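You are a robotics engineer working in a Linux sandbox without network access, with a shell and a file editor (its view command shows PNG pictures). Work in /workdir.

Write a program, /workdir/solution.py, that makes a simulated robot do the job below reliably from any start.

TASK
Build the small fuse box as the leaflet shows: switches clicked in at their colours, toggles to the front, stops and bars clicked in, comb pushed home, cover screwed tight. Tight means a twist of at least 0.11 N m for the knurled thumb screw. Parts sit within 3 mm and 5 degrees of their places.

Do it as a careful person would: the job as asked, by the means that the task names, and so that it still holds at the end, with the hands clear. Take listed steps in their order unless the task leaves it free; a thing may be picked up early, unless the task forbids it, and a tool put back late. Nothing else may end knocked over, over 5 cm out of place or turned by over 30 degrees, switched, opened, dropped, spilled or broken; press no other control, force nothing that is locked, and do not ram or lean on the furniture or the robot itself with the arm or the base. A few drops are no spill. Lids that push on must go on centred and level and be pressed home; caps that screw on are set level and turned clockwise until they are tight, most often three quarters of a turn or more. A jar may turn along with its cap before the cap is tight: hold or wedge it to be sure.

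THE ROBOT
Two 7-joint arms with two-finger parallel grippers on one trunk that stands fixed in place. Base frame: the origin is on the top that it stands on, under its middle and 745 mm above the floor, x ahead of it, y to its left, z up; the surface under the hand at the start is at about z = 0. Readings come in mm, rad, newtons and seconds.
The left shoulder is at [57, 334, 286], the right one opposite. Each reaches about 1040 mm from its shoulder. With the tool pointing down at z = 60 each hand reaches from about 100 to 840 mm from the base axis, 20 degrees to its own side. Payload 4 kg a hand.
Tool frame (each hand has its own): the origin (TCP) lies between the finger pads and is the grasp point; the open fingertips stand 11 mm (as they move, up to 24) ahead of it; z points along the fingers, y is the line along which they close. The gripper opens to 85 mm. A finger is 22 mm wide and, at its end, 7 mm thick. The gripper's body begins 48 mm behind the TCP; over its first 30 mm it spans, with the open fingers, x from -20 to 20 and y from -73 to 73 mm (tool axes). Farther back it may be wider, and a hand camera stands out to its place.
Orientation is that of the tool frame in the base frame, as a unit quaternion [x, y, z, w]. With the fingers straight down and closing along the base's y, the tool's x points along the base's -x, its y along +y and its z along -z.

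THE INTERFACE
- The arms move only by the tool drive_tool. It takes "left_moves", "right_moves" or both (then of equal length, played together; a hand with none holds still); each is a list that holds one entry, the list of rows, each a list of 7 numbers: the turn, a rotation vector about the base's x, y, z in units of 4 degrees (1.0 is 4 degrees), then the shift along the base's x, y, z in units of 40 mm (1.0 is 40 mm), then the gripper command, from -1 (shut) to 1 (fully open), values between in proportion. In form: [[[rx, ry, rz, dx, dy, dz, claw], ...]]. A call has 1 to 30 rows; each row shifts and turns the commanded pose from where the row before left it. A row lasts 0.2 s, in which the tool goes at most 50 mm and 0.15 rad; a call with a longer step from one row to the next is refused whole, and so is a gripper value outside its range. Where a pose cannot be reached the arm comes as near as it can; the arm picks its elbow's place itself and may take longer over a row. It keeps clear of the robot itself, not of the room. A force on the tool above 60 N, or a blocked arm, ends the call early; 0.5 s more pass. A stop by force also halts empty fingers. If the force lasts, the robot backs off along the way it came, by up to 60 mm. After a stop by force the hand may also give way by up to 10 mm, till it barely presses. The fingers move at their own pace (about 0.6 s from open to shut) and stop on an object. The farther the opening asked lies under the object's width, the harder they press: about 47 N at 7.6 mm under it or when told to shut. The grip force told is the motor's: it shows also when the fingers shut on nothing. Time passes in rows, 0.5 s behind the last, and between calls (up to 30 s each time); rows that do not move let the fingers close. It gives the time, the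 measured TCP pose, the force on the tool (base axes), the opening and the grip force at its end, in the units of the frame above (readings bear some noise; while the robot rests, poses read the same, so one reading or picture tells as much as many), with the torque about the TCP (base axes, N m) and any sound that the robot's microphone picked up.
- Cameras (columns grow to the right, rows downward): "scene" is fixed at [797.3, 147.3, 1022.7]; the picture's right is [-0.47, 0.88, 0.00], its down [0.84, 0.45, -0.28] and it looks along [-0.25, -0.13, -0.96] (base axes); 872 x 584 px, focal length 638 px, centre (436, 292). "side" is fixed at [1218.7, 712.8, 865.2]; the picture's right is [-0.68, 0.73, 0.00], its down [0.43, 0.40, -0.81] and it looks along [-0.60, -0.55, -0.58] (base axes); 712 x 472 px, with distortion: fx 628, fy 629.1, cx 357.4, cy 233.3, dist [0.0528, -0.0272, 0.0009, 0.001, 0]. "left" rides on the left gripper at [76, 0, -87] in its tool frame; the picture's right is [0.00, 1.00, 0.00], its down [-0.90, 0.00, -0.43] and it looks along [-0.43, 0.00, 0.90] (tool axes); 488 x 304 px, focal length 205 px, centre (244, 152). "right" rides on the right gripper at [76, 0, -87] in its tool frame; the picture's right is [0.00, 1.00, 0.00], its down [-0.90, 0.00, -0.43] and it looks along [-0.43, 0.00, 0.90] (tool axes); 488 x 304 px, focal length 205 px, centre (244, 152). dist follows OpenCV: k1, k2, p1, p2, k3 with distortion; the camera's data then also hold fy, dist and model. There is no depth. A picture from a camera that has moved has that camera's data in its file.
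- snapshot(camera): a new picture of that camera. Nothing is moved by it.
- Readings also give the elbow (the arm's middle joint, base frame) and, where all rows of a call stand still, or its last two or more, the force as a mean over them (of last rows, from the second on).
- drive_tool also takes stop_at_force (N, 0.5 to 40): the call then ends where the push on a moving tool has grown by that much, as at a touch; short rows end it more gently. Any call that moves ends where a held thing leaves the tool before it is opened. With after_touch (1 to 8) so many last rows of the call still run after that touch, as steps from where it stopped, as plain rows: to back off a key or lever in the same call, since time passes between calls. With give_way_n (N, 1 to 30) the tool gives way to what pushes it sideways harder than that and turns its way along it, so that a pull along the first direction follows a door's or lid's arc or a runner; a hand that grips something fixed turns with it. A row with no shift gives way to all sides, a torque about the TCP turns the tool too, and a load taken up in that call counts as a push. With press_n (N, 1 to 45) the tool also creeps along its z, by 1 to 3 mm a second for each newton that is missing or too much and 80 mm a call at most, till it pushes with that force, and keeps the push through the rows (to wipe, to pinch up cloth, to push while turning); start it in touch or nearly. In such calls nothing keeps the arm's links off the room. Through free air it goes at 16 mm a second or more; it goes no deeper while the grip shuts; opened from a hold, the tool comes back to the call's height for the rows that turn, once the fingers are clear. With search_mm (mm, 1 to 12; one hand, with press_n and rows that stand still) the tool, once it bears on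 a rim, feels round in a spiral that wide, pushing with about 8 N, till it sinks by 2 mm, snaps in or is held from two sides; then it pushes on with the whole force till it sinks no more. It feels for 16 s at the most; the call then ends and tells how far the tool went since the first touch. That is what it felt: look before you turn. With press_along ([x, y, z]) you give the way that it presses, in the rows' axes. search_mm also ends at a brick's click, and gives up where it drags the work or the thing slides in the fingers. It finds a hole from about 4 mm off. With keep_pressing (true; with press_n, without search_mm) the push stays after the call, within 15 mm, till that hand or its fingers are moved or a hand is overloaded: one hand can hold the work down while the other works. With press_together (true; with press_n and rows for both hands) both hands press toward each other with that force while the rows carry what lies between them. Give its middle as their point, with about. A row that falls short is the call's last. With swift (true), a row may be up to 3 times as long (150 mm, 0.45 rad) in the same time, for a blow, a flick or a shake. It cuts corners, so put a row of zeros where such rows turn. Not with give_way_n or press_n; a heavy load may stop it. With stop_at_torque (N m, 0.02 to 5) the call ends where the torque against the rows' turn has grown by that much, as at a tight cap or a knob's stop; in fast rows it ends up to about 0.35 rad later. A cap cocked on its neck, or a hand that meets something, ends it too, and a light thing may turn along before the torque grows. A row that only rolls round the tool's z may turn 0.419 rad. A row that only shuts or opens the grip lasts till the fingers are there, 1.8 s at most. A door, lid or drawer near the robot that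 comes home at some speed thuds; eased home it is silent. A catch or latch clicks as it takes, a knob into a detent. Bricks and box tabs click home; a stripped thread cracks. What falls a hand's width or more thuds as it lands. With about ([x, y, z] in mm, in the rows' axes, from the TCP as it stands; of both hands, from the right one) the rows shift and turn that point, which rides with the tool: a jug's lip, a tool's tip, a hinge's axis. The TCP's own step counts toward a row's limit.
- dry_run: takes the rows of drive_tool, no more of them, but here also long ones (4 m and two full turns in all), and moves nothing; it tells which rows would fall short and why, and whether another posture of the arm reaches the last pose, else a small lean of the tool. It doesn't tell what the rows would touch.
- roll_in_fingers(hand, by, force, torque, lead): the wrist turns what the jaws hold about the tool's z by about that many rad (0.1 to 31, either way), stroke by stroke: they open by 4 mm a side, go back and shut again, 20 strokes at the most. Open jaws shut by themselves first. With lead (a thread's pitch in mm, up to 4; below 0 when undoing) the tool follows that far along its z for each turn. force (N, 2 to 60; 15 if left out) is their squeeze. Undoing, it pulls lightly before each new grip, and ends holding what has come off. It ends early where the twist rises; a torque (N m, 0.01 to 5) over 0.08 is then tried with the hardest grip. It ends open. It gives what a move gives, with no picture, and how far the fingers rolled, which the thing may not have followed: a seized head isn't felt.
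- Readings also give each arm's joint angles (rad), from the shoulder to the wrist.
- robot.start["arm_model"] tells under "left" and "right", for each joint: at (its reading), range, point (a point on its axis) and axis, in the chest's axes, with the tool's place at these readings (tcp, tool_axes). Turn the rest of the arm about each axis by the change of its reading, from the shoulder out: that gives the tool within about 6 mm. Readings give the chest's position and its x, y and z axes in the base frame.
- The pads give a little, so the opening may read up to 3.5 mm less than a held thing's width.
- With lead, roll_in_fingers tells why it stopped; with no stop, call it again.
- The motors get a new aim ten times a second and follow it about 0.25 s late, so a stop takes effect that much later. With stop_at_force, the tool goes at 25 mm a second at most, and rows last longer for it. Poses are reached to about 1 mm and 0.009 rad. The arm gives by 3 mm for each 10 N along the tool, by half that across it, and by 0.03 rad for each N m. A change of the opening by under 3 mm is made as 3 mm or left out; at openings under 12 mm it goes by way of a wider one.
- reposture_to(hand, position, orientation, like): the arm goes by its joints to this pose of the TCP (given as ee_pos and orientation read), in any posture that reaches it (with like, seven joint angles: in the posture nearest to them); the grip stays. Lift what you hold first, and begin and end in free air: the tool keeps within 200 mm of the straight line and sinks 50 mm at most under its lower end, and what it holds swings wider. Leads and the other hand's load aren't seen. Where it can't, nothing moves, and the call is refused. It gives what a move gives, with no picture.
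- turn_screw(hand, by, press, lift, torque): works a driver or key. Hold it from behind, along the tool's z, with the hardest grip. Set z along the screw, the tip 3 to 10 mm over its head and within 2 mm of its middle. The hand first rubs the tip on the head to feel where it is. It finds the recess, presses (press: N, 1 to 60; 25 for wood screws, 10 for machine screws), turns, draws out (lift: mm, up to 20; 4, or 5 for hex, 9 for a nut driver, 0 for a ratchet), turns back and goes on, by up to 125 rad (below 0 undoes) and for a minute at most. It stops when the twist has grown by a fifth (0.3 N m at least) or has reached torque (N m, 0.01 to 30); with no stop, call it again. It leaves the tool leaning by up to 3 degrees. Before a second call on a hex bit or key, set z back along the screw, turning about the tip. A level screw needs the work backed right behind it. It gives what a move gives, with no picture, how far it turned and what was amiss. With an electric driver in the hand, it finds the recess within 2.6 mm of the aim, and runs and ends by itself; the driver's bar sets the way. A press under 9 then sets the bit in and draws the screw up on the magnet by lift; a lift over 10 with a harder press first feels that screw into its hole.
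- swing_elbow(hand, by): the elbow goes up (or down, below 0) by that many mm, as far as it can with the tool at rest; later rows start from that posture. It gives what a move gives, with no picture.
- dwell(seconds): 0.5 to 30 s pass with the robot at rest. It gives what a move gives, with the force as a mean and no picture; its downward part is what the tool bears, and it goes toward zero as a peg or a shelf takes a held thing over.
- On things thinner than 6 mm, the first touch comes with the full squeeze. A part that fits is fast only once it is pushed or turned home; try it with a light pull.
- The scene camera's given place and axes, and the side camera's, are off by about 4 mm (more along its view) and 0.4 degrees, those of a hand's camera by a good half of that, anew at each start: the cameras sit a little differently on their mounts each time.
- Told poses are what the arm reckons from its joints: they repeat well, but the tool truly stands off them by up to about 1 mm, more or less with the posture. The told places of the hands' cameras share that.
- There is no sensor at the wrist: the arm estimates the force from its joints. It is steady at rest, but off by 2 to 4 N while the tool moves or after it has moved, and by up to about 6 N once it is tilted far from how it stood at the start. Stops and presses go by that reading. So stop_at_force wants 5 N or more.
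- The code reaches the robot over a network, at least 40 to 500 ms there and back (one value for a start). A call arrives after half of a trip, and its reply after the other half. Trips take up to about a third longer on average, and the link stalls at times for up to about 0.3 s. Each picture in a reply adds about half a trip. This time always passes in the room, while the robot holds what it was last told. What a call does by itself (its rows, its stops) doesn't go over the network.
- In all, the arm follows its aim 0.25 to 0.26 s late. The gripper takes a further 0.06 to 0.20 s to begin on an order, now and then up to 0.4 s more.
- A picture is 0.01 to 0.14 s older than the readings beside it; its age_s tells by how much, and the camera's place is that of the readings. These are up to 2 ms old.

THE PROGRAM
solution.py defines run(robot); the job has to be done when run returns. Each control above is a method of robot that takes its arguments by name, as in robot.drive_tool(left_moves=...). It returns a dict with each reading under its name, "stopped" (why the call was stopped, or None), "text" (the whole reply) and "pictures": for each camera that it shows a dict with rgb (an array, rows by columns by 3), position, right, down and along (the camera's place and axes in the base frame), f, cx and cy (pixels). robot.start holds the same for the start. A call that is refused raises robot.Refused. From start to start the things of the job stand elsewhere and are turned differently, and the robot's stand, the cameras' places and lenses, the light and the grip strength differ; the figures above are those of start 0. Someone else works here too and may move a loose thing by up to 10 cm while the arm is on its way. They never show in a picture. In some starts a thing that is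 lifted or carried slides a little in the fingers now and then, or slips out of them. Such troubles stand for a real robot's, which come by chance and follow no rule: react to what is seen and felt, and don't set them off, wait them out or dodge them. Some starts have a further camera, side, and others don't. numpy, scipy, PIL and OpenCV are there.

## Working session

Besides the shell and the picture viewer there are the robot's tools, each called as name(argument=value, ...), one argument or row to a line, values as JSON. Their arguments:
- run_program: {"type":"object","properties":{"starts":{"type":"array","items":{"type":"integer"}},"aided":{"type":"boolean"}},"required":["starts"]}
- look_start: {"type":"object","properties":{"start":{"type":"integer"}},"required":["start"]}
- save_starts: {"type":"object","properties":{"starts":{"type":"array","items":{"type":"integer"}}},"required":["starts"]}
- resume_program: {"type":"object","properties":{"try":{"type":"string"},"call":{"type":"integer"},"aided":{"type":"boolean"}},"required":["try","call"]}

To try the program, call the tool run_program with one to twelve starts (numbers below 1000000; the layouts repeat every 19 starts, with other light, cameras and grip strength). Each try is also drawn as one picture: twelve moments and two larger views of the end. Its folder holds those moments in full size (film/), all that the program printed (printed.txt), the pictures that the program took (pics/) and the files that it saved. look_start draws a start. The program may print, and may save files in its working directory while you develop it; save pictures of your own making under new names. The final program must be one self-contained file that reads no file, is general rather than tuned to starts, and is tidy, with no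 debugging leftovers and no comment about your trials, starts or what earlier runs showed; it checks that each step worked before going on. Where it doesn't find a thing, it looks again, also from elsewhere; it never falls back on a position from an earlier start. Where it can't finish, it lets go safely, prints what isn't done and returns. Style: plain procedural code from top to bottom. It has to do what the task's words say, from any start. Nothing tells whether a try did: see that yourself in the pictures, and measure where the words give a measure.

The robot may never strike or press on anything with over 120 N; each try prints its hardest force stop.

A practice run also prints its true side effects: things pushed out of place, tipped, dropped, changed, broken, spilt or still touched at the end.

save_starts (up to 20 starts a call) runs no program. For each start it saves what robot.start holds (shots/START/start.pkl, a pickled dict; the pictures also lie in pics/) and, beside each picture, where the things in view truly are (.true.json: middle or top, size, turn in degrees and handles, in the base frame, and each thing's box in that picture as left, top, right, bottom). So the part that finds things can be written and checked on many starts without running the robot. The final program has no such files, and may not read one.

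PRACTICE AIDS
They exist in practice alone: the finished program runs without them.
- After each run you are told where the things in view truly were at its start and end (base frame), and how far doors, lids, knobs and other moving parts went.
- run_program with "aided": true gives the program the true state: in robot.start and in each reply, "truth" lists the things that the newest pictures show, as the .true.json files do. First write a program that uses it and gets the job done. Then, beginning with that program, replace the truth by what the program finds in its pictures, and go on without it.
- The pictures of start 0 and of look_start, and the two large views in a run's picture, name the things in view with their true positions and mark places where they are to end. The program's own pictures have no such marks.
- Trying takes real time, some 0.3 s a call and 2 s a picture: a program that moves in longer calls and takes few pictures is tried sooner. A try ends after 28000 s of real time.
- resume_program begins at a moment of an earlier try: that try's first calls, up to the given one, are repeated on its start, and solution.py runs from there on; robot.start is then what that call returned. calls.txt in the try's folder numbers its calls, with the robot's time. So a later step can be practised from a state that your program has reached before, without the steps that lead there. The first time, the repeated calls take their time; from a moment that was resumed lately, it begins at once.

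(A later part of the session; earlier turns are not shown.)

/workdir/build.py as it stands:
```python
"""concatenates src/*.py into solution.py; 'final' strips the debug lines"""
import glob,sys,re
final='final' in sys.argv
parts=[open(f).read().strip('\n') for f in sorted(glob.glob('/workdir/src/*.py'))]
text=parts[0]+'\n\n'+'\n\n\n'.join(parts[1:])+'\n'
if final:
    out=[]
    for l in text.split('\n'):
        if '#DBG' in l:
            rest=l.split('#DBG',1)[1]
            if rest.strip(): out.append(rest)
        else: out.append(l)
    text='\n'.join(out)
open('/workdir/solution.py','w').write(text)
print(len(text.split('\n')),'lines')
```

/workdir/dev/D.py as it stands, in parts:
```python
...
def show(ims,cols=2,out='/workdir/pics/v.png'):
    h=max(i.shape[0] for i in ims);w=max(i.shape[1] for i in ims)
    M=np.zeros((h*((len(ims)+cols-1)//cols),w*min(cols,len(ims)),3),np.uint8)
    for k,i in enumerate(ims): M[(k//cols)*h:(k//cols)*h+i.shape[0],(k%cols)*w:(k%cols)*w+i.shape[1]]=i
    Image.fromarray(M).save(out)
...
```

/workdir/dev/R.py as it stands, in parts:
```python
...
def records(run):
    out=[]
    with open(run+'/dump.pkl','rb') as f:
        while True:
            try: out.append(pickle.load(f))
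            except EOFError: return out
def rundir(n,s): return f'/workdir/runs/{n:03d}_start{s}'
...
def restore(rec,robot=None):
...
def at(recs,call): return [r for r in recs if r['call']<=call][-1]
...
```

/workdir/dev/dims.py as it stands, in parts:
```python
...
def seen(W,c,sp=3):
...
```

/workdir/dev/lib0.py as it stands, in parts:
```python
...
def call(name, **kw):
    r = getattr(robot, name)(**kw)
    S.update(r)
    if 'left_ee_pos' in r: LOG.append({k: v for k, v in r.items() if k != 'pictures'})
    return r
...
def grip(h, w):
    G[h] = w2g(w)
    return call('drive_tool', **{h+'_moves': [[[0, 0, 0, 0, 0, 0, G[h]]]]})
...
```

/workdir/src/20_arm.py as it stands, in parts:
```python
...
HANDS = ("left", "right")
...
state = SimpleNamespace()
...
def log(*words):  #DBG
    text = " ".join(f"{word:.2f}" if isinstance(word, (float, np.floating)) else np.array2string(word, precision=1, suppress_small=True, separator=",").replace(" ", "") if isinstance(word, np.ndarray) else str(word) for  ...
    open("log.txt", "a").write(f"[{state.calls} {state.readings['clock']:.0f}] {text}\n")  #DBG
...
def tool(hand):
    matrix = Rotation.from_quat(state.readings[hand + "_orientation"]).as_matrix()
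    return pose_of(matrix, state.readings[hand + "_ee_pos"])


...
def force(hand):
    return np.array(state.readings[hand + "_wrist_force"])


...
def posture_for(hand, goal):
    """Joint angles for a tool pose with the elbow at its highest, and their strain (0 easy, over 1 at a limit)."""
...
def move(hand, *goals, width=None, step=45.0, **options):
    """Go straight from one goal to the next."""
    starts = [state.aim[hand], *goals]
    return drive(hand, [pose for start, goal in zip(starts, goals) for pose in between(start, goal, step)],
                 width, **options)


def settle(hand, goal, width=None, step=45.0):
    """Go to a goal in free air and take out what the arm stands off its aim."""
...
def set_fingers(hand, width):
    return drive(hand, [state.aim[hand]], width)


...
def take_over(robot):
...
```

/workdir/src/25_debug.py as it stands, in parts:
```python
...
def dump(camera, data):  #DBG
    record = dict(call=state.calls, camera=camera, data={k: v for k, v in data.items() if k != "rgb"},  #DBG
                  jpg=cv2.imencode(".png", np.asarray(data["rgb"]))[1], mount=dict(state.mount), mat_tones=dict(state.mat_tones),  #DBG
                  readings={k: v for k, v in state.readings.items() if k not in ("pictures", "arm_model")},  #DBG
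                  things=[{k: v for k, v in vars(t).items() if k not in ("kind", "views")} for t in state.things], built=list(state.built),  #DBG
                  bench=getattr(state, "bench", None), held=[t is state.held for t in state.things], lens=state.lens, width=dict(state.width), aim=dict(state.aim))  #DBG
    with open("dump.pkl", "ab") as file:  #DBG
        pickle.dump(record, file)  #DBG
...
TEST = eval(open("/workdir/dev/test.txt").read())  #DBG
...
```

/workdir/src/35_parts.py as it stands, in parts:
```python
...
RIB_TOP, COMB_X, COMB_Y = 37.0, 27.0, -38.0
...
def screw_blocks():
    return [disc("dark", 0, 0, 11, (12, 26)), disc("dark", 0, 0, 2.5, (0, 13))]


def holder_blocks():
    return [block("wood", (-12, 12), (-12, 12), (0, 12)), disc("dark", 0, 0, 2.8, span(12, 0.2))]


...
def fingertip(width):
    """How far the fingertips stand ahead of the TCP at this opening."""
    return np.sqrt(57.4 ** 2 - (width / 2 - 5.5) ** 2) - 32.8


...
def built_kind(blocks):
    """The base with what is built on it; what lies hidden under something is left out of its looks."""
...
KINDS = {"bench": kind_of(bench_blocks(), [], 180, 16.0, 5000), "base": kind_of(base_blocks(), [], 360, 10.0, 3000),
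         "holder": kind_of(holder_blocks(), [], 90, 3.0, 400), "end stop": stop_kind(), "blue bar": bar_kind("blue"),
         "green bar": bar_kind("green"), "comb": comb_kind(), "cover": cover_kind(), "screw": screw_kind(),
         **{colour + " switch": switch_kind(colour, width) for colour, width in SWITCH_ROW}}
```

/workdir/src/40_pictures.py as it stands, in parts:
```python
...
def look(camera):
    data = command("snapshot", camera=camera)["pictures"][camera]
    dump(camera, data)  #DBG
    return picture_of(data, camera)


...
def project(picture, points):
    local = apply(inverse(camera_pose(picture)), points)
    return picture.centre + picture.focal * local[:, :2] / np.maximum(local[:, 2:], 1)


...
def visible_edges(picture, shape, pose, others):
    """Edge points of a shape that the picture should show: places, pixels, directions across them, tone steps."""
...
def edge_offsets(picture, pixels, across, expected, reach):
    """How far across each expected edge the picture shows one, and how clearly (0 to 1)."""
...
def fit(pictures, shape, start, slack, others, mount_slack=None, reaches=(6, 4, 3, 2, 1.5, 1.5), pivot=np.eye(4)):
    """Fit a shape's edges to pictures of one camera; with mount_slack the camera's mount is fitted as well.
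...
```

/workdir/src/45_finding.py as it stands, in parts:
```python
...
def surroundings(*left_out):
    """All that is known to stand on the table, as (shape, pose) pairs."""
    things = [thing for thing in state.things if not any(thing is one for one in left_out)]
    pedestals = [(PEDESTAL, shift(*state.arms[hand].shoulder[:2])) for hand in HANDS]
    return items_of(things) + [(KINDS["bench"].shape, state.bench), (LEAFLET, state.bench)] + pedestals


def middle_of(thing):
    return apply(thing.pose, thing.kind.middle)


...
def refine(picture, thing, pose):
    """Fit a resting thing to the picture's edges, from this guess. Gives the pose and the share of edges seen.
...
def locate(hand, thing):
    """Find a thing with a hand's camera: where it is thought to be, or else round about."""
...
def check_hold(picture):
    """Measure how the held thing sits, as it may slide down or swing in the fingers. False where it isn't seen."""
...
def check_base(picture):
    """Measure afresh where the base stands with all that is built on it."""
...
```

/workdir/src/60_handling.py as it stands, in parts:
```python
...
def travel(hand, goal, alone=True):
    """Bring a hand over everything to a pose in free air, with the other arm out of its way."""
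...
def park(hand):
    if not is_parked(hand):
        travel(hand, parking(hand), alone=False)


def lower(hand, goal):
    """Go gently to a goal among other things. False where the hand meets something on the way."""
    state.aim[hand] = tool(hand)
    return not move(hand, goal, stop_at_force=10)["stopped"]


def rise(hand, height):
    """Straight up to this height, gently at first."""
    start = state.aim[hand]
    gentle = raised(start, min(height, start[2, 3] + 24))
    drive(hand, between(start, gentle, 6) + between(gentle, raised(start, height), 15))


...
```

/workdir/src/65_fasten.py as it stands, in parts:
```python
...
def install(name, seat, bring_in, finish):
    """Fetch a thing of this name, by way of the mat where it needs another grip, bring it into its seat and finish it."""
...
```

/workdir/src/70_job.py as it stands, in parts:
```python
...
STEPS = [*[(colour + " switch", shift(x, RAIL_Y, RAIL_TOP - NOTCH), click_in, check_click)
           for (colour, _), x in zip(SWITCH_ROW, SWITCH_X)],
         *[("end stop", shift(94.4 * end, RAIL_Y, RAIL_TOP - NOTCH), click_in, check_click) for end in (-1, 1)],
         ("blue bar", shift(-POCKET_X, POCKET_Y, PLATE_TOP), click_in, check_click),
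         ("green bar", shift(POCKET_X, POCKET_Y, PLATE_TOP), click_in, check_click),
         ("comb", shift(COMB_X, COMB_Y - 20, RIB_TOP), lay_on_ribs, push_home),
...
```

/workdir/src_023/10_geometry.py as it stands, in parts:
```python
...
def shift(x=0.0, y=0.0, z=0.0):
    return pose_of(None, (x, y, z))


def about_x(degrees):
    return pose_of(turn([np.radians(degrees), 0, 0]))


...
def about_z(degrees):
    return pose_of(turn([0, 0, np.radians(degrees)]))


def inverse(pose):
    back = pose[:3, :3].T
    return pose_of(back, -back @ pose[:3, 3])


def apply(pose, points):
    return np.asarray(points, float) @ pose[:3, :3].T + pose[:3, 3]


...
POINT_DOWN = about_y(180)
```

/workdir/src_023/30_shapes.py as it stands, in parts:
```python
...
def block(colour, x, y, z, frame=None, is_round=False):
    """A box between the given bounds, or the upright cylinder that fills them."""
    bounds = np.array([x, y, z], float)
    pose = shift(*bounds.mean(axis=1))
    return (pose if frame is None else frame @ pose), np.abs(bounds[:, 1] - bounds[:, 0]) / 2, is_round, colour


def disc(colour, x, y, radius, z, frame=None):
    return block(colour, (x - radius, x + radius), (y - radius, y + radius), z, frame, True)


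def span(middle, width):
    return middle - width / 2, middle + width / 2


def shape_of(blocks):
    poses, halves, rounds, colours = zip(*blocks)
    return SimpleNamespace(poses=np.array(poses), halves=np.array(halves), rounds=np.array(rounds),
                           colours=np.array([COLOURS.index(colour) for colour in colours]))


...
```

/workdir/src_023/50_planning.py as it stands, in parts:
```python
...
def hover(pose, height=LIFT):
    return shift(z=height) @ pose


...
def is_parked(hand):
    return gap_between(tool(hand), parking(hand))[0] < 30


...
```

View /workdir/pics/v.png

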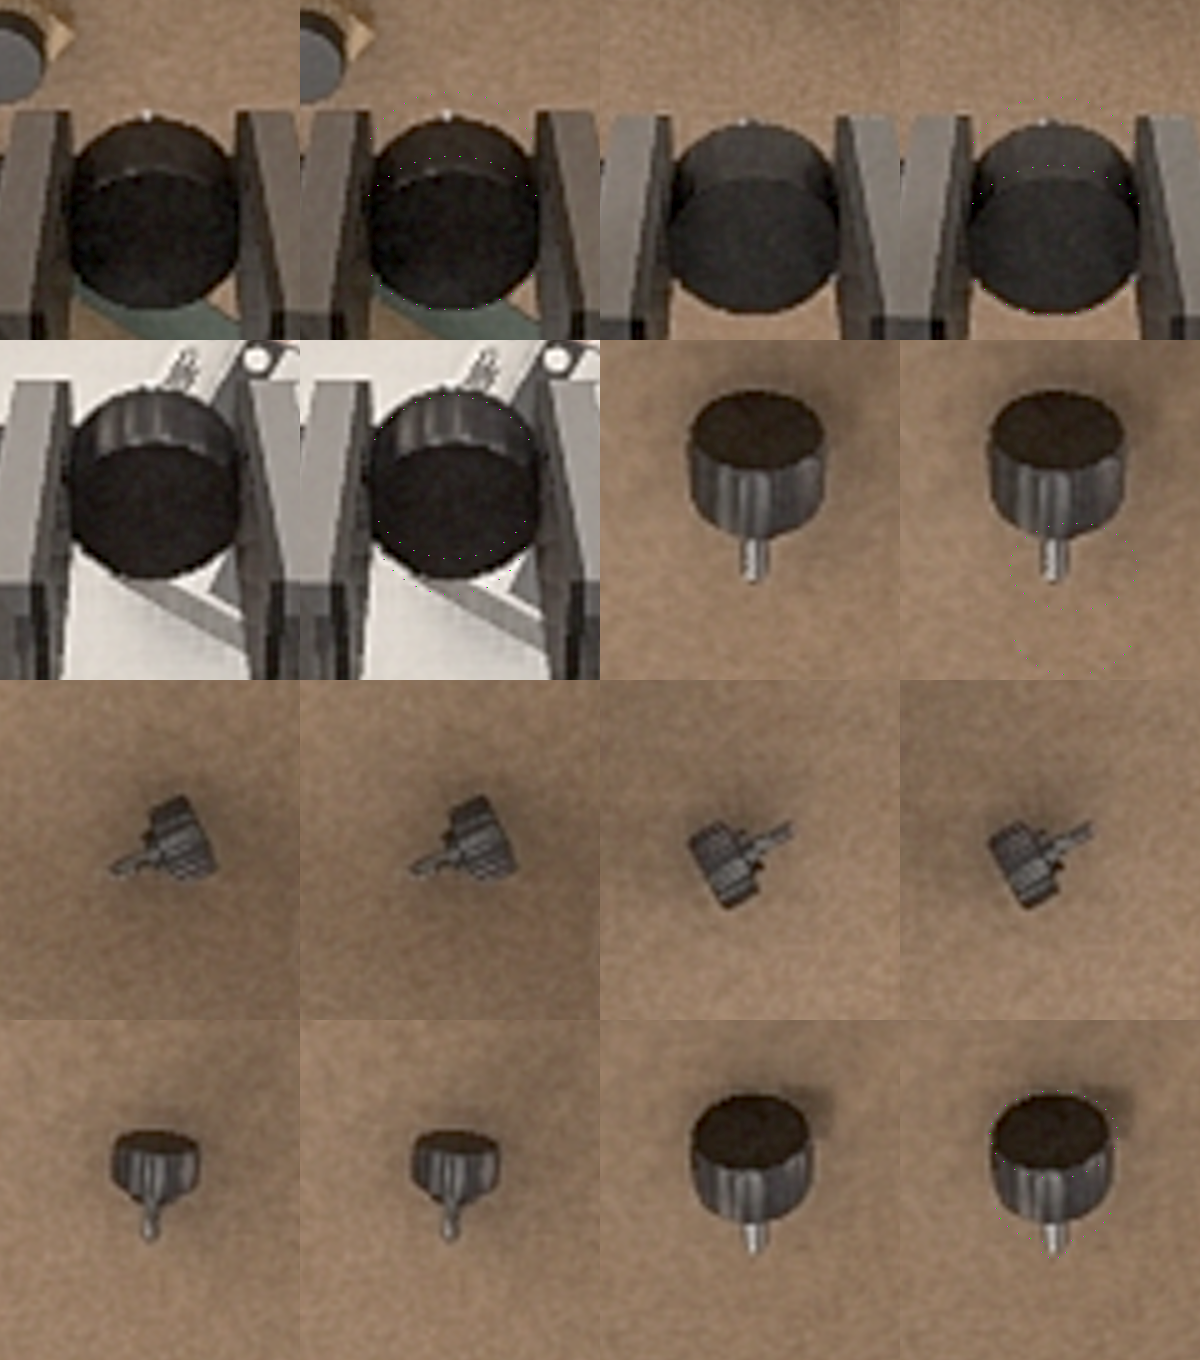

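```bash
cd /workdir/dev && cat > t12.py <<'EOF'
from R import *
def mk(d): return shape_of([disc('dark',0,0,d['hr'],(d['hz'],26)),disc('dark',0,0,d['cr'],(d['cz'],d['hz']+1)),disc('slate',0,0,d['kr'],(d['k0'],d['cz']+1))])
def mh(d): return shape_of([block('wood',span(0,d['ow']),span(0,d['ow']),(0,d['oh'])),disc('dark',0,0,2.8,span(d['oh'],.2))])
d=dict(hr=10.6,hz=16,cr=6,cz=12,kr=2.3,k0=0,ow=24,oh=12)
sets=[]
def grab(s,calls,pose,hold=None):
    recs=records(rundir(24,s));ps=[restore(at(recs,c)) for c in calls]
    sets.append(dict(ps=ps,mount=dict(state.mount),pose=pose,hold=hold,bench=[(KINDS['bench'].shape,state.bench)]))
lie=lambda p,a:shift(*p)@about_z(a)@about_x(90)@shift(z=-13)
grab(10,[659,665,669,674,680,685,689,698,702],lie((729.3,195.4,19.7),-138))
grab(8,[573,579,587,590,595,601,606,611,619,624,629],shift(560,-130.2,10),shift(560,-130.2,9)@about_z(90))
grab(8,[639,645,651,656,661],shift(561,-130.5,10),shift(561,-130.5,9)@about_z(90))
def score(d,refit=False):
    tot=0;out=[]
    for S in sets:
        state.mount=S['mount'];sh=mk(d);oth=S['bench']+([(mh(d),S['hold'])] if S['hold'] is not None else [])
        pose,share=fit(S['ps'],sh,S['pose'],[1,1,1,2,2,2] if S['hold'] is None else [1,1,1,.1,.1,.1],oth,None,(3,2,1.5,1.5) if refit else (1.5,),shift(z=13))
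        items=[(sh,pose,oth)]
        if S['hold'] is not None:
            hp_,hs=fit(S['ps'],mh(d),S['hold'],[1,1,.01,.01,.01,2],S['bench']+[(sh,pose)],None,(3,2,1.5) if refit else (1.5,));items.append((mh(d),hp_,S['bench']+[(sh,pose)]))
            if refit: S['hold']=hp_
        if refit: S['pose']=pose;print('  ',apply(pose,[0,0,13]),pose[2,:3],round(share,2),(S['hold'][:3,3],round(hs,2)) if S['hold'] is not None else '')
        for a,b,c in items:
            v=[]
            for p in S['ps']:
                pl,px,ac,ex=visible_edges(p,a,b,c)
                if len(pl)>5:
                    o,cl=edge_offsets(p,px,ac,ex,2);v.append(np.minimum(cl*3,1)*np.exp(-(o/.6)**2))
            tot+=np.concatenate(v).mean()
    return tot
for it in range(3):
    best=score(d,True);print(round(best,3),d)
    for k in d:
        st=(.6 if k in('hz','cz','oh','k0','ow','cr') else .25)/(1+it*.5)
        for sg in (1,-1):
            while True:
                e=dict(d);e[k]=round(e[k]+sg*st,2);v=score(e)
                if v<=best: break
                best,d=v,e
print(score(d,True),d)
EOF
time python t12.py
```

```text
   [729.37 195.21  19.89] [ 0.    1.   -0.01] 0.88 
   [ 559.6  -129.68   22.59] [ 0. -0.  1.] 0.93 (array([ 559.65, -129.65,    9.  ]), np.float64(0.8))
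   [ 561.17 -130.85   22.56] [-0.  0.  1.] 0.88 (array([ 561.28, -130.96,    9.  ]), np.float64(0.67))
3.014 {'hr': 10.6, 'hz': 16, 'cr': 6, 'cz': 12, 'kr': 2.3, 'k0': 0, 'ow': 24, 'oh': 12}
   [729.41 195.23  19.93] [ 0.    1.   -0.01] 0.91 
   [ 559.61 -129.64   22.48] [ 0. -0.  1.] 0.94 (array([ 559.62, -129.65,    9.  ]), np.float64(0.82))
   [ 561.08 -130.9    22.19] [-0.  0.  1.] 0.92 (array([ 561.25, -130.92,    9.  ]), np.float64(0.7))
3.324 {'hr': 10.35, 'hz': 16, 'cr': 6, 'cz': 12, 'kr': 2.55, 'k0': 1.2, 'ow': 24, 'oh': 11.4}
   [729.35 195.35  19.98] [ 0.    1.   -0.01] 0.94 
   [ 559.62 -129.65   22.54] [ 0. -0.  1.] 0.95 (array([ 559.61, -129.66,    9.  ]), np.float64(0.82))
   [ 561.04 -130.86   22.15] [-0.  0.  1.] 0.93 (array([ 561.25, -130.92,    9.  ]), np.float64(0.7))
3.374 {'hr': 10.18, 'hz': 15.6, 'cr': 6.4, 'cz': 12, 'kr': 2.55, 'k0': 1.6, 'ow': 24, 'oh': 11.4}
   [729.34 195.41  20.02] [ 0.    1.   -0.01] 0.94 
   [ 559.62 -129.66   22.55] [ 0. -0.  1.] 0.95 (array([ 559.61, -129.65,    9.  ]), np.float64(0.81))
   [ 561.05 -130.84   22.13] [-0.  0.  1.] 0.94 (array([ 561.26, -130.92,    9.  ]), np.float64(0.7))
3.375015632189123 {'hr': 10.18, 'hz': 15.6, 'cr': 6.1, 'cz': 11.7, 'kr': 2.55, 'k0': 1.6, 'ow': 24, 'oh': 11.4}
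real	0m13.461s
user	0m13.538s
sys	0m0.112s
```

```bash
cd /workdir && python - <<'EOF'
import re
p='src/35_parts.py';s=open(p).read()
s=s.replace('''    return [disc("dark", 0, 0, 11, (12, 26)), disc("dark", 0, 0, 2.5, (0, 13))]''','''    return [disc("dark", 0, 0, 10.4, (16, 26)), disc("dark", 0, 0, 6, (12, 17)), disc("slate", 0, 0, 2.5, (0, 13))]''')
s=s.replace('''[block("wood", (-12, 12), (-12, 12), (0, 12)), disc("dark", 0, 0, 2.8, span(12, 0.2))]''','''[block("wood", (-12, 12), (-12, 12), (0, 11.8)), disc("dark", 0, 0, 2.8, span(11.8, 0.2))]''')
open(p,'w').write(s)
EOF
cat > dev/resume.py <<'EOF'
def _restore(robot):
    import glob
    want = robot.start
    for d in sorted(glob.glob(f"/workdir/runs/{TEST['resume']:03d}_*")):
        with open(d + '/dump.pkl', 'rb') as f:
            try:
                while True:
                    rec = pickle.load(f)
                    r = rec['readings']
                    if abs(r['clock'] - want['clock']) < 3 and all(np.allclose(r[h + '_ee_pos'], want[h + '_ee_pos'], atol=.3) for h in HANDS):
                        return d, rec
            except EOFError:
                pass
    raise SystemExit('no record')

def resume(robot):
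    d, rec = _restore(robot)
    robot.start['arm_model'] = pickle.load(open('/workdir/shots/%d/start.pkl' % (int(d.split('start')[-1]) % 19), 'rb'))['arm_model']
    take_over(robot)
    state.calls = rec['call']
    state.mount, state.mat_tones, state.bench, state.lens = dict(rec['mount']), dict(rec['mat_tones']), rec['bench'], rec['lens']
    state.width, state.aim, state.built = dict(rec['width']), dict(rec['aim']), list(rec['built'])
    state.things = [SimpleNamespace(**t, kind=KINDS[t['name']], views=[]) for t in rec['things']]
    state.base = state.things[0]
    for t in state.things:
        if hasattr(t, 'grip'): t.grip = min(t.kind.grips, key=lambda g: np.abs(g.pose - t.grip.pose).sum())
    state.held = ([t for t, h in zip(state.things, rec['held']) if h] + [None])[0]
    if state.built:
        state.base.kind = built_kind(KINDS['base'].blocks + [(seat @ p, *r) for n, seat in state.built for p, *r in KINDS[n].blocks])
    log('resumed', d, len(state.built))
    if 'experiment' in TEST:
        exec(open('/workdir/dev/' + TEST['experiment']).read(), globals())
        return experiment()
    done = len(state.built)
    while done < TEST.get('until', len(STEPS)) and install(*STEPS[done]):
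        done += 1
    log('END', done, 'cpu', time.process_time())
    for hand in HANDS:
        park(hand)
    look('scene')
EOF
for s in 8 10 11 1 0 2; do echo "## $s"; awk '/===== comb/{p=1} /===== cover/{p=0} p' runs/024_start$s/log.txt | grep -E "COMB|comb \[|sits|hold|lined|\*" | cut -c1-150;  done; for s in 11 1 0; do echo "## $s"; awk '/===== cover/{p=1} /put down/{if(p){print;p=0}} p' runs/024_start$s/log.txt | grep -E "hold|swung|put|base" | cut -c1-150;  done; grep -c . runs/024_start8/calls.txt; tail -3 runs/024_start8/calls.txt | cut -c1-100
```

```text
## 8
[493 849]   spot right comb [552.9,-294.8,15.9] 90.52 up 1.00 share 0.59 like 0.35
[506 868]   hold [0.,0.6,9.1] [-0.1,-0.,-0.1] share 0.71 [48,35,47,56,53,48,48] w 11.90
[511 875]   hold [-0.2,0.2,-0.4] [-0.,-0.,0.] share 0.82 [81,70,59,49,48,52,47] w 11.90
[516 885]   lined up [0.1,-0.4,0.5] 0.26
[527 909] COMB READY
[532 915]   comb [-0.5,0.1,0.5] [-1.9,0.3,-0.2] []
[536 921]   sits [0.4,0.5,0.] 0.05 share 0.96
## 10
[539 937]   spot left comb [328.2,-314.4,16.] 45.56 up 1.00 share 0.69 like 0.34
[551 952]   hold [-0.3,0.,-0.7] [-0.,-0.1,0.1] share 0.76 [75,55,56,56,55,59,56] w 12.20
[556 964]   hold [-0.,0.8,-0.4] [-0.,-0.1,0.] share 0.78 [78,76,54,46,46,41,36] w 12.20
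[561 972]   lined up [0.1,0.1,0.2] 0.23
[574 996] COMB READY
[577 999]   comb [-0.4,0.7,-0.] [-1.9,2.7,0.6] []
[581 1005]   sits [-0.5,0.1,0.] 0.13 share 1.00
## 11
[492 884]   spot right comb [555.1,-346.,15.9] 90.06 up 1.00 share 0.78 like 0.33
[503 902]   hold [0.,-0.1,0.4] [0.,0.,0.1] share 0.79 [79,74,58,52,53,51,49] w 12.00
[508 909]   hold [0.1,0.7,0.6] [-0.,-0.,0.1] share 0.85 [84,86,68,58,68,60,55] w 12.00
[513 919]   lined up [-0.,-0.1,-0.1] 0.23
[524 943] COMB READY
[528 948]   comb [0.2,0.8,-0.9] [0.6,2.9,0.7] []
[532 954]   sits [-0.5,0.9,0.] 0.05 share 0.87
## 1
[592 915]   spot right comb [554.9,-395.7,15.9] 90.51 up 1.00 share 0.55 like 0.32
[604 931]   hold [0.,-0.2,0.1] [0.,-0.1,0.] share 0.83 [83,74,53,58,58,52,56] w 11.90
[609 937]   hold [-0.,0.3,2.6] [-0.,0.,-0.] share 0.91 [77,90,77,58,54,56,54] w 11.90
[614 945]   lined up [0.2,-0.5,0.4] 0.31
[626 967] COMB READY
[631 972]   comb [0.,0.6,-0.1] [0.8,2.9,-1.] []
[635 978]   sits [-0.7,0.1,0.] 0.46 share 0.99
## 0
[543 914]   spot right comb [554.4,-391.5,16.] 90.57 up 1.00 share 0.69 like 0.30
[556 932]   hold [-0.1,0.6,0.] [-0.,-0.1,0.1] share 0.79 [78,75,51,50,50,48,44] w 12.00
[559 936]   hold [-0.2,0.6,-0.5] [-0.,0.,0.1] share 0.69 [68,59,54,52,51,56,44] w 12.00
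[563 945]   lined up [-0.,-0.2,0.2] 0.20
[575 970] COMB READY
[580 976]   comb [0.3,0.3,0.4] [0.6,4.9,-3.5] []
[584 981]   sits [-0.1,0.1,0.] 0.36 share 1.00
## 2
[543 803]   spot right comb [812.7,-169.3,16.] 135.38 up 1.00 share 0.92 like 0.43
[554 817]   hold [-0.,-0.1,-0.] [0.1,-0.,-0.1] share 0.83 [83,78,73,66,54,50,51] w 12.00
[559 823]   hold [-1.5,-0.,2.4] [-0.,-0.,0.] share 0.67 [65,67,57,62,61,55,57] w 12.00
[565 836]   spot right comb [290.1,182.5,15.9] -179.54 up 1.00 share 0.94 like 0.35
[577 851]   hold [0.,-0.6,0.2] [0.,-0.,-0.] share 0.84 [83,79,66,56,53,54,54] w 12.00
[580 854]   hold [-0.1,-0.,0.1] [0.,-0.,-0.] share 0.82 [81,72,71,59,50,50,46] w 12.00
[585 863]   lined up [0.3,0.,0.4] 0.23
[596 884] COMB READY
[601 890]   comb [0.2,-0.3,0.6] [1.6,1.,1.] []
[605 894]   sits [-0.4,0.7,0.1] 0.04 share 0.78
## 11
[549 986]   hold [-0.1,-0.,0.2] [-0.,-0.,-0.1] share 0.74 [74,45,35,25,0,0,1] w 12.00
[549 986] put down at [427.,-298.,43.] -89.87 z row [-0.,-0.,1.] tool z [-0.,0.,-90.]
## 1
[651 1004]   hold [-0.2,0.1,-0.1] [0.1,0.2,-0.3] share 0.85 [85,74,30,25,15,14,10] w 60.10
[651 1004] put down at [434.,223.,43.] -90.10 z row [-0.,-0.,1.] tool z [-0.,0.,-90.]
## 0
[602 1011]   hold [0.4,0.,-0.2] [0.1,0.1,0.] share 0.89 [89,67,50,33,19,18,19] w 60.00
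[602 1011] put down at [434.,225.,43.] -89.76 z row [0.,-0.,1.] tool z [-0.,-0.,-90.]
666
664 1224.0 s drive_tool
665 1224.9 s drive_tool
666 1225.2 s snapshot
```

```bash
cd /workdir && cat > dev/x_comb.py <<'EOF'
def experiment():
    B = state.base.pose
    h = [x for x in HANDS if not is_parked(x)][0]
    rise(h, 200)
    way = B[:3, 1]
    pusher, bracer = ('left', 'right') if way[1] < 0 else ('right', 'left')
    def best(hand, place, out):
        poses = [B @ shift(*place) @ about_z(a) @ POINT_DOWN @ shift(z=-fingertip(0)) for a in (90, -90)]
        for p in poses: log('option', hand, p[:3, 0], posture_for(hand, p)[1])
        return min(poses, key=lambda p: posture_for(hand, p)[1] - 0.5 * out * (p[:3, 0] @ way))
    home = best(pusher, (COMB_X + 2.5, COMB_Y - 22.5, RIB_TOP + 2.5), -1)
    brace = best(bracer, (COMB_X + 2.5, 99 + 11, 4), 1)
    park(h)
    set_fingers(bracer, 0); set_fingers(pusher, 0)
    travel(bracer, hover(shift(*8 * way) @ brace), alone=False)
    lower(bracer, shift(*8 * way) @ brace)
    settle(bracer, shift(*0.5 * way) @ brace)
    start = shift(*-32 * way) @ home
    travel(pusher, hover(start), alone=False); lower(pusher, start); settle(pusher, start)
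    look('scene')
    state.heard.clear()
    move(pusher, shift(*-8 * way) @ home, step=3)
    f0, g0 = force(pusher), force(bracer)
    for k in range(24):
        r = move(pusher, shift(*(2 if k < 8 else 4) * way) @ state.aim[pusher])
        log('push', (inverse(B) @ tool(pusher))[:3, 3] - (inverse(B) @ home)[:3, 3], 'F', (force(pusher) - f0) @ B[:3, :3], 'brace', ((inverse(B) @ tool(bracer))[:3, 3] - (inverse(B) @ brace)[:3, 3]), (force(bracer) - g0) @ B[:3, :3], state.heard, r['stopped'])
        if r['stopped'] or state.heard or -(force(pusher) - f0) @ way > 46: break
    look('scene'); look(pusher)
    move(pusher, shift(*-10 * way) @ home, step=3)
    rise(pusher, 200); rise(bracer, 200)
    park(bracer)
    set_fingers(pusher, 28)
    # a light pull on the spine
    check_base(look(pusher))
    B = state.base.pose
    poses = [B @ shift(COMB_X + 48, COMB_Y - 16, RIB_TOP + 9) @ about_z(a) @ POINT_DOWN @ shift(z=-fingertip(0)) for a in (0, 180)]
    look('scene')
EOF
echo "{'resume':24,'experiment':'x_comb.py'}" > dev/test.txt; python build.py; sed -n 526,529p runs/024_start8/calls.txt; for s in 8 10 11 1 0 2; do grep -E "===== screw" runs/024_start$s/log.txt; done
```

```text
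1885 lines
526 903.9 s drive_tool
527 909.2 s drive_tool
528 909.5 s snapshot
529 910.5 s drive_tool
[568 989] ===== screw cpu 76.85 MB 185
[615 1063] ===== screw cpu 81.09 MB 185
[590 1069] ===== screw cpu 81.59 MB 186
[694 1079] ===== screw cpu 98.08 MB 215
[644 1090] ===== screw cpu 83.35 MB 187
[664 990] ===== screw cpu 90.94 MB 188
```

resume_program(
  try="024_start8",
  call=528,
)

```text
start 8: the program ran to its end; ended at 1018 s after 55 calls; force stops 0; side effects: none; picture: runs/025_start8/film.png
truly, at the start (base frame, mm): fuse box base middle [469.0, 77.0, 46.0], turned -177.0 degrees; busbar comb middle [554.0, -295.0, 16.0], turned 90.0 degrees; fuse box cover middle [407.0, -250.0, 43.0], turned 90.0 degrees; main switch middle [467.0, 275.0, 46.0], turned 90.0 degrees; earth trip middle [467.0, 343.0, 46.0], turned 90.0 degrees; orange breaker middle [350.0, 215.0, 46.0], turned 90.0 degrees; yellow breaker middle [350.0, 265.0, 46.0], turned 90.0 degrees; yellow breaker middle [467.0, 215.0, 46.0], turned 90.0 degrees; orange breaker middle [350.0, 365.0, 46.0], turned 90.0 degrees; purple breaker middle [350.0, 315.0, 46.0], turned 90.0 degrees; purple breaker middle [350.0, 415.0, 46.0], turned 90.0 degrees; rail end stop middle [446.0, 415.0, 26.0], turned -180.0 degrees; rail end stop middle [488.0, 415.0, 26.0], turned 180.0 degrees; neutral bar middle [555.0, 255.0, 20.0], turned 90.0 degrees; earth bar middle [555.0, 370.0, 20.0], turned 90.0 degrees; knurled thumb screw middle [560.0, -185.0, 23.0], turned 90.0 degrees
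truly, at the end (base frame, mm): fuse box base middle [469.0, 73.0, 46.0], turned -179.0 degrees; busbar comb middle [441.0, 110.0, 56.0], turned -179.0 degrees; fuse box cover middle [407.0, -250.0, 43.0], turned 90.0 degrees; main switch middle [541.0, 69.0, 72.0], turned -178.0 degrees; earth trip middle [505.0, 68.0, 72.0], turned -178.0 degrees; orange breaker middle [478.0, 68.0, 72.0], turned -179.0 degrees; yellow breaker middle [442.0, 67.0, 72.0], turned -179.0 degrees; yellow breaker middle [460.0, 67.0, 72.0], turned -179.0 degrees; orange breaker middle [424.0, 66.0, 72.0], turned -179.0 degrees; purple breaker middle [388.0, 66.0, 72.0], turned -179.0 degrees; purple breaker middle [406.0, 66.0, 72.0], turned -179.0 degrees; rail end stop middle [375.0, 65.0, 52.0], turned 1.0 degrees; rail end stop middle [564.0, 70.0, 52.0], turned 1.0 degrees; neutral bar middle [521.0, -2.0, 44.0], turned 2.0 degrees; earth bar middle [421.0, -5.0, 44.0], turned 1.0 degrees; knurled thumb screw middle [560.0, -185.0, 23.0], turned 90.0 degrees
```

```bash
cd /workdir; cut -c1-170 runs/025_start8/log.txt; ls runs/025_start8/pics
```

```text
[528 910] resumed /workdir/runs/024_start8 12
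[529 913] option left [-0.,1.,0.] 0.00
[529 913] option left [0.,-1.,-0.] 0.00
[529 913] option right [-0.,1.,0.] 0.00
[529 913] option right [0.,-1.,-0.] 0.00
[552 970] push [-0.7,-6.,0.] F [0.,0.6,-0.5] brace [0.,-0.,0.6] [0.,0.,-0.1] [] None
[553 971] push [0.1,-4.,0.2] F [0.2,0.9,0.1] brace [0.,-0.,0.6] [-0.1,-0.1,-0.1] [] None
[554 972] push [-0.3,-1.8,-0.1] F [-0.2,0.5,-1.1] brace [0.,-0.,0.6] [0.,0.1,-0.1] [] None
[555 973] push [-0.3,-0.5,0.3] F [-0.,1.1,-1.1] brace [0.,-0.,0.6] [0.,0.,-0.1] [] None
[556 974] push [-0.3,-0.1,0.3] F [-0.4,-2.1,-0.4] brace [0.,-0.,0.6] [0.,0.,-0.2] [] None
[557 975] push [-0.3,0.,0.3] F [0.6,-5.3,0.8] brace [0.,0.1,0.6] [0.,0.1,-0.1] [] None
[558 976] push [-0.9,1.2,0.2] F [0.1,-7.2,0.4] brace [-0.3,1.4,0.5] [-0.4,2.,0.1] [] None
[559 977] push [-0.9,1.3,0.2] F [0.2,-9.,0.9] brace [-0.3,1.5,0.5] [-0.5,2.4,0.2] [] None
[560 978] push [-0.5,3.4,0.] F [-0.2,-14.4,1.8] brace [-0.5,3.1,0.4] [-1.3,4.4,1.2] [] None
[561 978] push [-0.2,5.7,-0.1] F [0.5,-16.9,3.2] brace [-0.5,5.4,-0.1] [-1.2,8.6,0.8] [] None
[562 979] push [-0.3,7.8,-0.1] F [1.5,-19.5,3.8] brace [-0.3,7.,-0.7] [-1.2,10.1,0.5] [] None
[563 980] push [-0.8,10.1,-0.3] F [1.4,-22.8,4.8] brace [-0.7,9.1,-0.8] [-1.4,13.3,0.7] [] None
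[564 981] push [-0.9,12.2,0.1] F [1.2,-26.6,4.8] brace [-0.7,11.1,-1.1] [-0.1,15.8,1.7] [] None
[565 982] push [-0.9,14.,-0.2] F [0.4,-29.1,7.1] brace [-1.1,13.3,-1.2] [-1.,19.4,1.8] [] None
[566 983] push [-0.4,15.5,0.] F [1.1,-32.7,6.3] brace [-0.8,14.1,-1.3] [-1.2,21.3,1.8] [] None
[567 984] push [-0.7,17.7,0.] F [1.7,-36.3,9.1] brace [-1.2,16.4,-1.4] [-1.9,24.6,2.4] [] None
[568 985] push [-0.6,19.7,0.] F [2.,-37.9,6.5] brace [-1.1,18.3,-1.6] [-2.,27.9,2.8] [] None
[569 986] push [-1.3,22.,-0.2] F [2.4,-40.3,8.8] brace [-1.4,20.6,-1.5] [-1.9,31.,2.2] [] None
[570 987] push [-1.7,23.6,-0.1] F [1.3,-45.,9.8] brace [-1.5,22.2,-1.5] [-2.4,32.7,3.] [] None
[571 988] push [-1.9,26.,-0.1] F [2.7,-46.7,11.7] brace [-1.8,24.1,-1.7] [-3.4,36.,2.7] [] None
[582 1016]   base [-2.2,4.1,-0.3] [0.1,-0.2,-1.1] share 0.78
576_right.json
576_right.png
599_scene.json
599_scene.png
621_scene.json
621_scene.png
622_left.json
622_left.png
631_left.json
631_left.png
632_scene.json
632_scene.png
```

```bash
cd /workdir
cd dev && cat > t13.py <<'EOF'
from R import *
import re
for s in (8,10,11,1,0,2):
    lines=open(rundir(24,s)+'/log.txt').read().split('\n')
    k=[i for i,l in enumerate(lines) if '===== screw' in l][0]
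    recs=records(rundir(24,s));print('##',s);seen=set()
    for l in lines[k:]:
        m=re.match(r'\[(\d+) \d+\] +(near|hold|spot \w+ screw)',l)
        if not m or (m[1],m[2][:4]) in seen or 'scene' in l: continue
        seen.add((m[1],m[2][:4]))
        c=int(m[1]);p=restore(at(recs,c));print(l[:110])
        if m[2]=='hold': state.held.taken=state.held.taken;check_hold(p)
        elif m[2]=='near':
            t=min([t for t in state.things if t.name=='screw' and t.pose is not None],key=lambda t:np.linalg.norm(middle_of(t)-tool(p.camera)[:3,3]))
            q,sh=refine(p,t,t.pose);log('    near',(q-t.pose)[:3,3],sh)
        else:
            t=min([t for t in state.things if t.name=='screw' and t.pose is not None],key=lambda t:np.linalg.norm((middle_of(t)-tool(p.camera)[:3,3])[:2]))
            L.look=lambda h:p;globals()['look']=lambda h:p
            locate(p.camera,t)
EOF
python t13.py 2>&1 | cut -c1-130 | head -120
```

```text
## 8
[573 1004]   spot right screw [559.1,-131.3,22.] 12.00 up 1.00 share 0.71 like 0.23
  spot right screw [559.5,-129.8,22.] 23.04 up 1.00 share 0.97 like 0.30
[579 1014]   near [0.1,-1.,-0.] 0.01 share 0.50 wide 38
    near [0.8,1.3,-0.] 0.89
[639 1165]   spot left screw [560.3,-129.9,22.] 20.00 up 1.00 share 0.74 like 0.36
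  spot left screw [561.2,-130.8,22.] 26.96 up 1.00 share 1.00 like 0.45
[645 1174]   near [1.4,-0.2,-0.] 0.00 share 0.48 wide 38
    near [0.6,-0.9,-0.] 0.94
## 10
[619 1068]   spot left screw [406.6,-242.7,22.] -4.00 up 1.00 share 0.75 like 0.33
  spot left screw [406.8,-243.8,22.] 17.04 up 1.00 share 1.00 like 0.44
[624 1076]   near [0.3,-1.5,-0.] 0.00 share 0.57 wide 38
    near [0.1,-1.,0.] 0.85
[631 1085]   hold [-0.9,0.,0.1] [0.,1.8,-0.] share 0.61 [38,13,19,23,30,16,16] w 21.70
  hold [-0.1,0.,-0.5] [0.,-0.,-0.] share 0.89 [89,15,24,17,33,25,25] w 21.70
[636 1092]   hold [6.8,-0.,16.9] [0.,-60.2,0.] share 0.71 [34,0,14,21,14,9,9] w 21.70
  hold [-0.1,-0.1,-0.8] [-0.,0.,0.] share 0.73 [73,6,11,6,22,14,13] w 21.70
[641 1099]   hold [-10.2,0.,9.9] [-0.,5.6,-0.] share 0.80 [5,34,41,13,15,10,20] w 21.70
  hold [0.,-0.,0.5] [-0.,0.,0.] share 0.65 [65,66,7,18,38,28,23] w 21.70
[646 1108]   hold [6.5,0.,15.5] [-0.,-55.6,-0.] share 0.79 [34,14,11,35,19,11,9] w 21.70
  hold [-0.1,0.,-0.5] [0.,-0.,-0.] share 0.87 [86,20,11,27,22,10,25] w 21.70
[653 1124]   hold [0.,0.,-0.] [-0.,-0.,-0.] share 0.42 [27,15,21,21,22,13,24] w 21.70
  swung? 0.28 0.72
  hold [-1.4,0.1,-0.7] [0.,1.1,-0.] share 0.72 [22,20,20,15,28,15,20] w 21.70
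[659 1137]   spot left screw [729.9,195.4,20.] -140.38 up -0.00 share 0.42 like 0.13
  spot left screw [729.8,195.2,19.4] -135.93 up -0.00 share 0.82 like 0.22
[698 1244]   spot left screw [729.6,195.4,20.] -138.91 up -0.00 share 0.65 like 0.22
  spot left screw [729.5,195.,19.4] -137.08 up 0.00 share 0.81 like 0.35
[702 1250]   spot left screw [728.1,196.4,22.] -72.96 up -1.00 share 0.55 like 0.11
  spot left screw [729.9,194.8,19.4] -136.25 up -0.00 share 0.88 like 0.21
## 11
[593 1084]   spot right screw [561.9,-239.,22.] -75.04 up -1.00 share 0.74 like 0.30
  spot right screw [561.1,-235.7,22.] 2.96 up 1.00 share 1.00 like 0.27
[596 1088]   spot right screw [561.,-183.1,22.] -52.00 up -1.00 share 0.78 like 0.29
  spot right screw [560.9,-180.6,22.] 9.04 up 1.00 share 0.90 like 0.28
## 1
[698 1096]   spot right screw [561.6,-286.6,22.] 5.04 up 1.00 share 0.71 like 0.22
  spot right screw [560.8,-285.6,22.] 0.96 up 1.00 share 1.00 like 0.31
[704 1105]   near [0.4,-0.5,-0.] 0.01 share 0.48 wide 38
    near [-0.9,1.3,-0.] 0.96
[727 1154]   near [0.1,-0.,-0.5] 0.15 share 0.66 wide 38
    near [0.1,0.3,0.] 0.84
[732 1161]   hold [0.,-0.1,0.4] [0.,0.,-0.] share 0.58 [42,23,16,20,11,15,18] w 22.10
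  swung? 0.45 0.59
  hold [-0.,-0.1,-0.1] [0.,0.,-0.] share 0.67 [52,43,13,14,22,18,12] w 22.10
[737 1166]   hold [-14.9,0.,6.1] [0.,30.8,-0.] share 0.62 [31,45,9,19,13,17,15] w 22.10
  swung? 0.38 0.50
  hold [0.,-0.,0.3] [0.,0.,-0.] share 0.71 [55,28,24,22,12,15,20] w 22.10
[740 1171]   hold [5.9,0.,8.4] [-0.,-34.8,-0.] share 0.81 [45,0,11,11,15,10,12] w 22.10
  swung? 0.81 0.65
  hold [9.3,0.,2.8] [0.,-32.6,0.] share 0.81 [56,17,26,8,14,10,4] w 22.10
[745 1180]   hold [-5.1,-0.,7.5] [0.,0.,0.] share 0.72 [36,51,44,56,55,52,41] w 22.10
  hold [-1.7,0.,2.5] [-0.,0.,-0.] share 0.69 [48,69,64,54,40,30,26] w 22.10
[748 1193]   hold [0.,0.,0.3] [-0.,0.,0.] share 0.63 [47,25,15,13,15,34,22] w 22.10
  swung? 0.61 0.56
  hold [-0.,-0.,-0.] [0.,-0.,-0.] share 0.73 [57,37,29,23,22,26,27] w 22.10
[754 1204]   spot right screw [406.1,-372.3,20.] 100.00 up 0.00 share 0.44 like 0.21
  spot right screw [410.1,-378.1,19.4] 165.29 up 0.00 share 0.68 like 0.32
## 0
[649 1109]   spot right screw [561.6,-288.7,22.] -73.04 up -1.00 share 0.74 like 0.30
  spot right screw [561.,-285.3,22.] 30.00 up 1.00 share 0.97 like 0.28
[654 1118]   spot right screw [597.4,-237.8,20.] 91.63 up -0.00 share 0.42 like 0.24
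  spot right screw [594.3,-239.5,19.4] 91.98 up 0.00 share 0.83 like 0.29
## 2
[669 1008]   spot right screw [700.3,-49.5,22.] -4.96 up 1.00 share 0.61 like 0.23
  spot right screw [699.3,-48.2,22.] 6.00 up 1.00 share 0.93 like 0.32
[675 1017]   near [0.7,-0.8,-0.] 0.00 share 0.41 wide 38
    near [-0.5,1.5,-0.] 0.96
[703 1064]   near [0.,0.,-0.4] 0.07 share 0.56 wide 38
    near [-0.4,0.5,-0.] 0.73
[710 1072]   hold [-0.,0.,-0.2] [0.,-0.,-0.] share 0.42 [27,0,4,9,4,13,8] w 21.90
  swung? 0.34 0.27
  hold [0.,-0.,0.2] [-0.,-0.,0.] share 0.41 [26,6,4,6,10,14,6] w 21.90
[715 1080]   hold [-9.9,0.,3.6] [-0.,10.7,-0.] share 0.58 [13,0,6,6,6,6,10] w 21.90
  swung? 0.45 0.22
  hold [-12.7,0.1,5.2] [0.,25.,-0.] share 0.45 [15,6,8,4,14,8,12] w 21.90
[722 1092]   spot right screw [279.5,224.4,20.] -35.44 up 0.00 share 0.38 like 0.22
  spot right screw [279.7,214.8,22.] -6.00 up 1.00 share 0.70 like 0.23
```

```bash
cd /workdir/dev && cat > t14.py <<'EOF'
from R import *
import sys
ims=[]
for run,s,c in eval(sys.argv[1]):
    p=restore(at(records(rundir(run,s)),c));t=state.held;pose=tool(t.hand)@t.taken
    u,v=project(p,apply(pose,t.kind.middle)[None])[0].astype(int)
    S=5;im=cv2.resize(p.raw,None,fx=S,fy=S,interpolation=cv2.INTER_CUBIC);o=im.copy()
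    pl,px,ac,ex=visible_edges(p,t.kind.shape,pose,surroundings());off,cl=edge_offsets(p,px,ac,ex,2)
    for q,f,k in zip(px,off,cl): cv2.circle(o,(int(q[0]*S),int(q[1]*S)),2,(0,255,0) if k>.15 and abs(f)<.9 else (255,255,0) if k>.15 else (255,0,0),-1)
    for k in (im,o):
        k=np.pad(k,((200,200),(200,200),(0,0)))[v*S+200-120:v*S+200+180,u*S+200-150:u*S+200+150]
        ims.append((255*(k/255.)**0.7).astype(np.uint8))
show(ims,4)
EOF
python t14.py "[(24,2,710),(24,2,715),(24,1,737),(24,1,740),(24,10,653),(24,10,641)]"
```

```text
(no output)
```

View /workdir/pics/v.png

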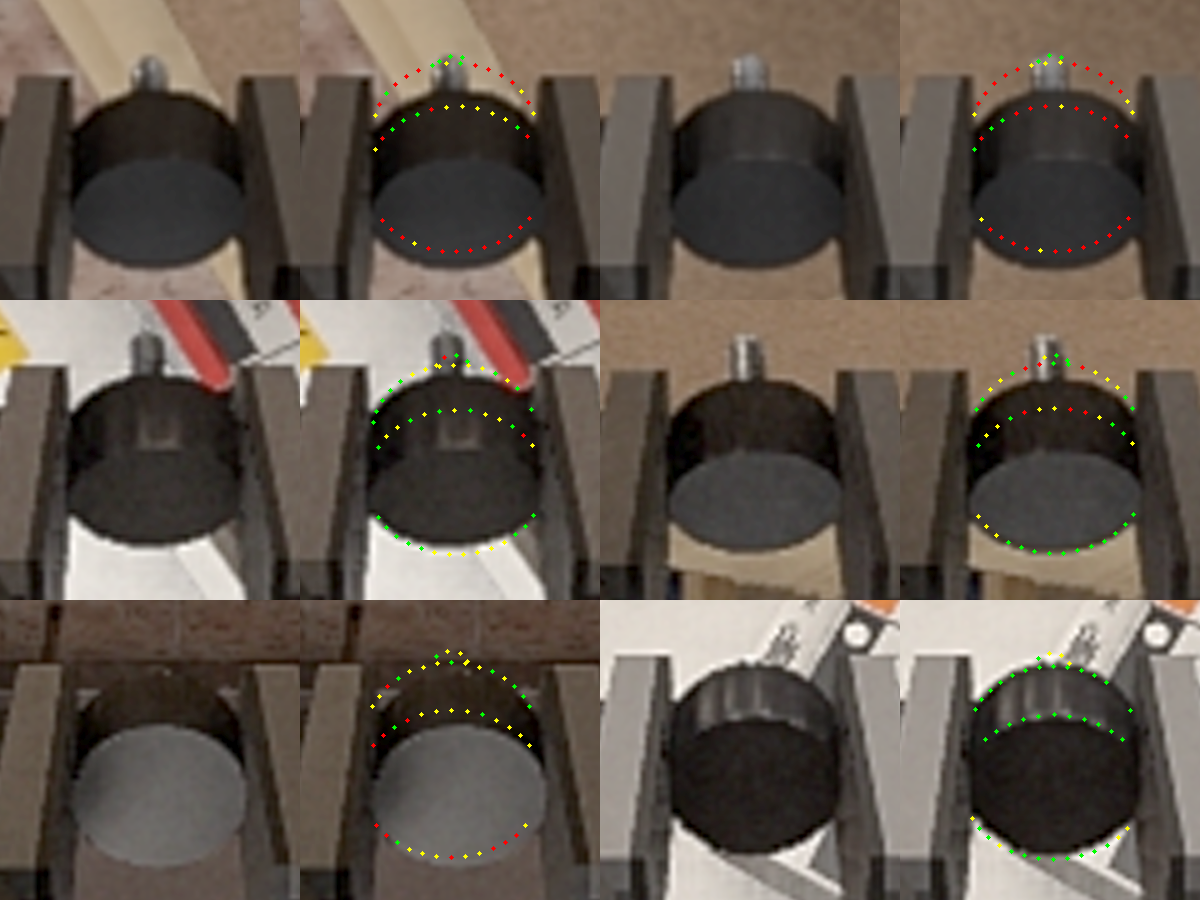

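```bash
cd /workdir/dev && cat > t15.py <<'EOF'
from R import *
import sys
ims=[]
for run,s,c,P in eval(sys.argv[1]):
    p=restore(at(records(rundir(run,s)),c))
    u,v=project(p,np.array([P]))[0].astype(int)
    S=5 if p.camera!='scene' else 6;im=cv2.resize(p.raw,None,fx=S,fy=S,interpolation=cv2.INTER_CUBIC)
    k=np.pad(im,((200,200),(200,200),(0,0)))[v*S+200-150:v*S+200+150,u*S+200-150:u*S+200+150]
    ims.append((255*(k/255.)**0.7).astype(np.uint8))
show(ims,4)
EOF
python t15.py "[(24,2,5,(730,-101,22)),(24,2,669,(715,-101,22)),(24,2,780,(715,-101,22)),(24,2,722,(280,215,22)),(24,2,728,(280,215,22)),(24,2,734,(280,215,22)),(24,2,740,(280,215,22)),(24,1,754,(410,-372,22)),(24,1,760,(410,-372,22)),(24,1,766,(410,-372,22)),(24,1,770,(410,-372,22)),(24,0,654,(594,-239,20))]"; grep -E "screw" ../runs/024_start2/log.txt | grep -v tumbled | cut -c1-140 | head -30
```

```text
[664 990] ===== screw cpu 90.94 MB 188
[669 1008]   spot right screw [700.3,-49.5,22.] -4.96 up 1.00 share 0.61 like 0.23
[692 1048] inspect [700.3,-49.5,22.] ['screw'] 3
[722 1092]   spot right screw [279.5,224.4,20.] -35.44 up 0.00 share 0.38 like 0.22
[740 1132] inspect [289.,186.9,22.] ['screw'] 3
[756 1157] inspect [277.7,219.9,17.7] ['screw'] 3
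[761 1164]   gone screw 0.18 -0.64 0.76
[775 1192] inspect [278.3,219.8,22.] ['screw'] 3
```

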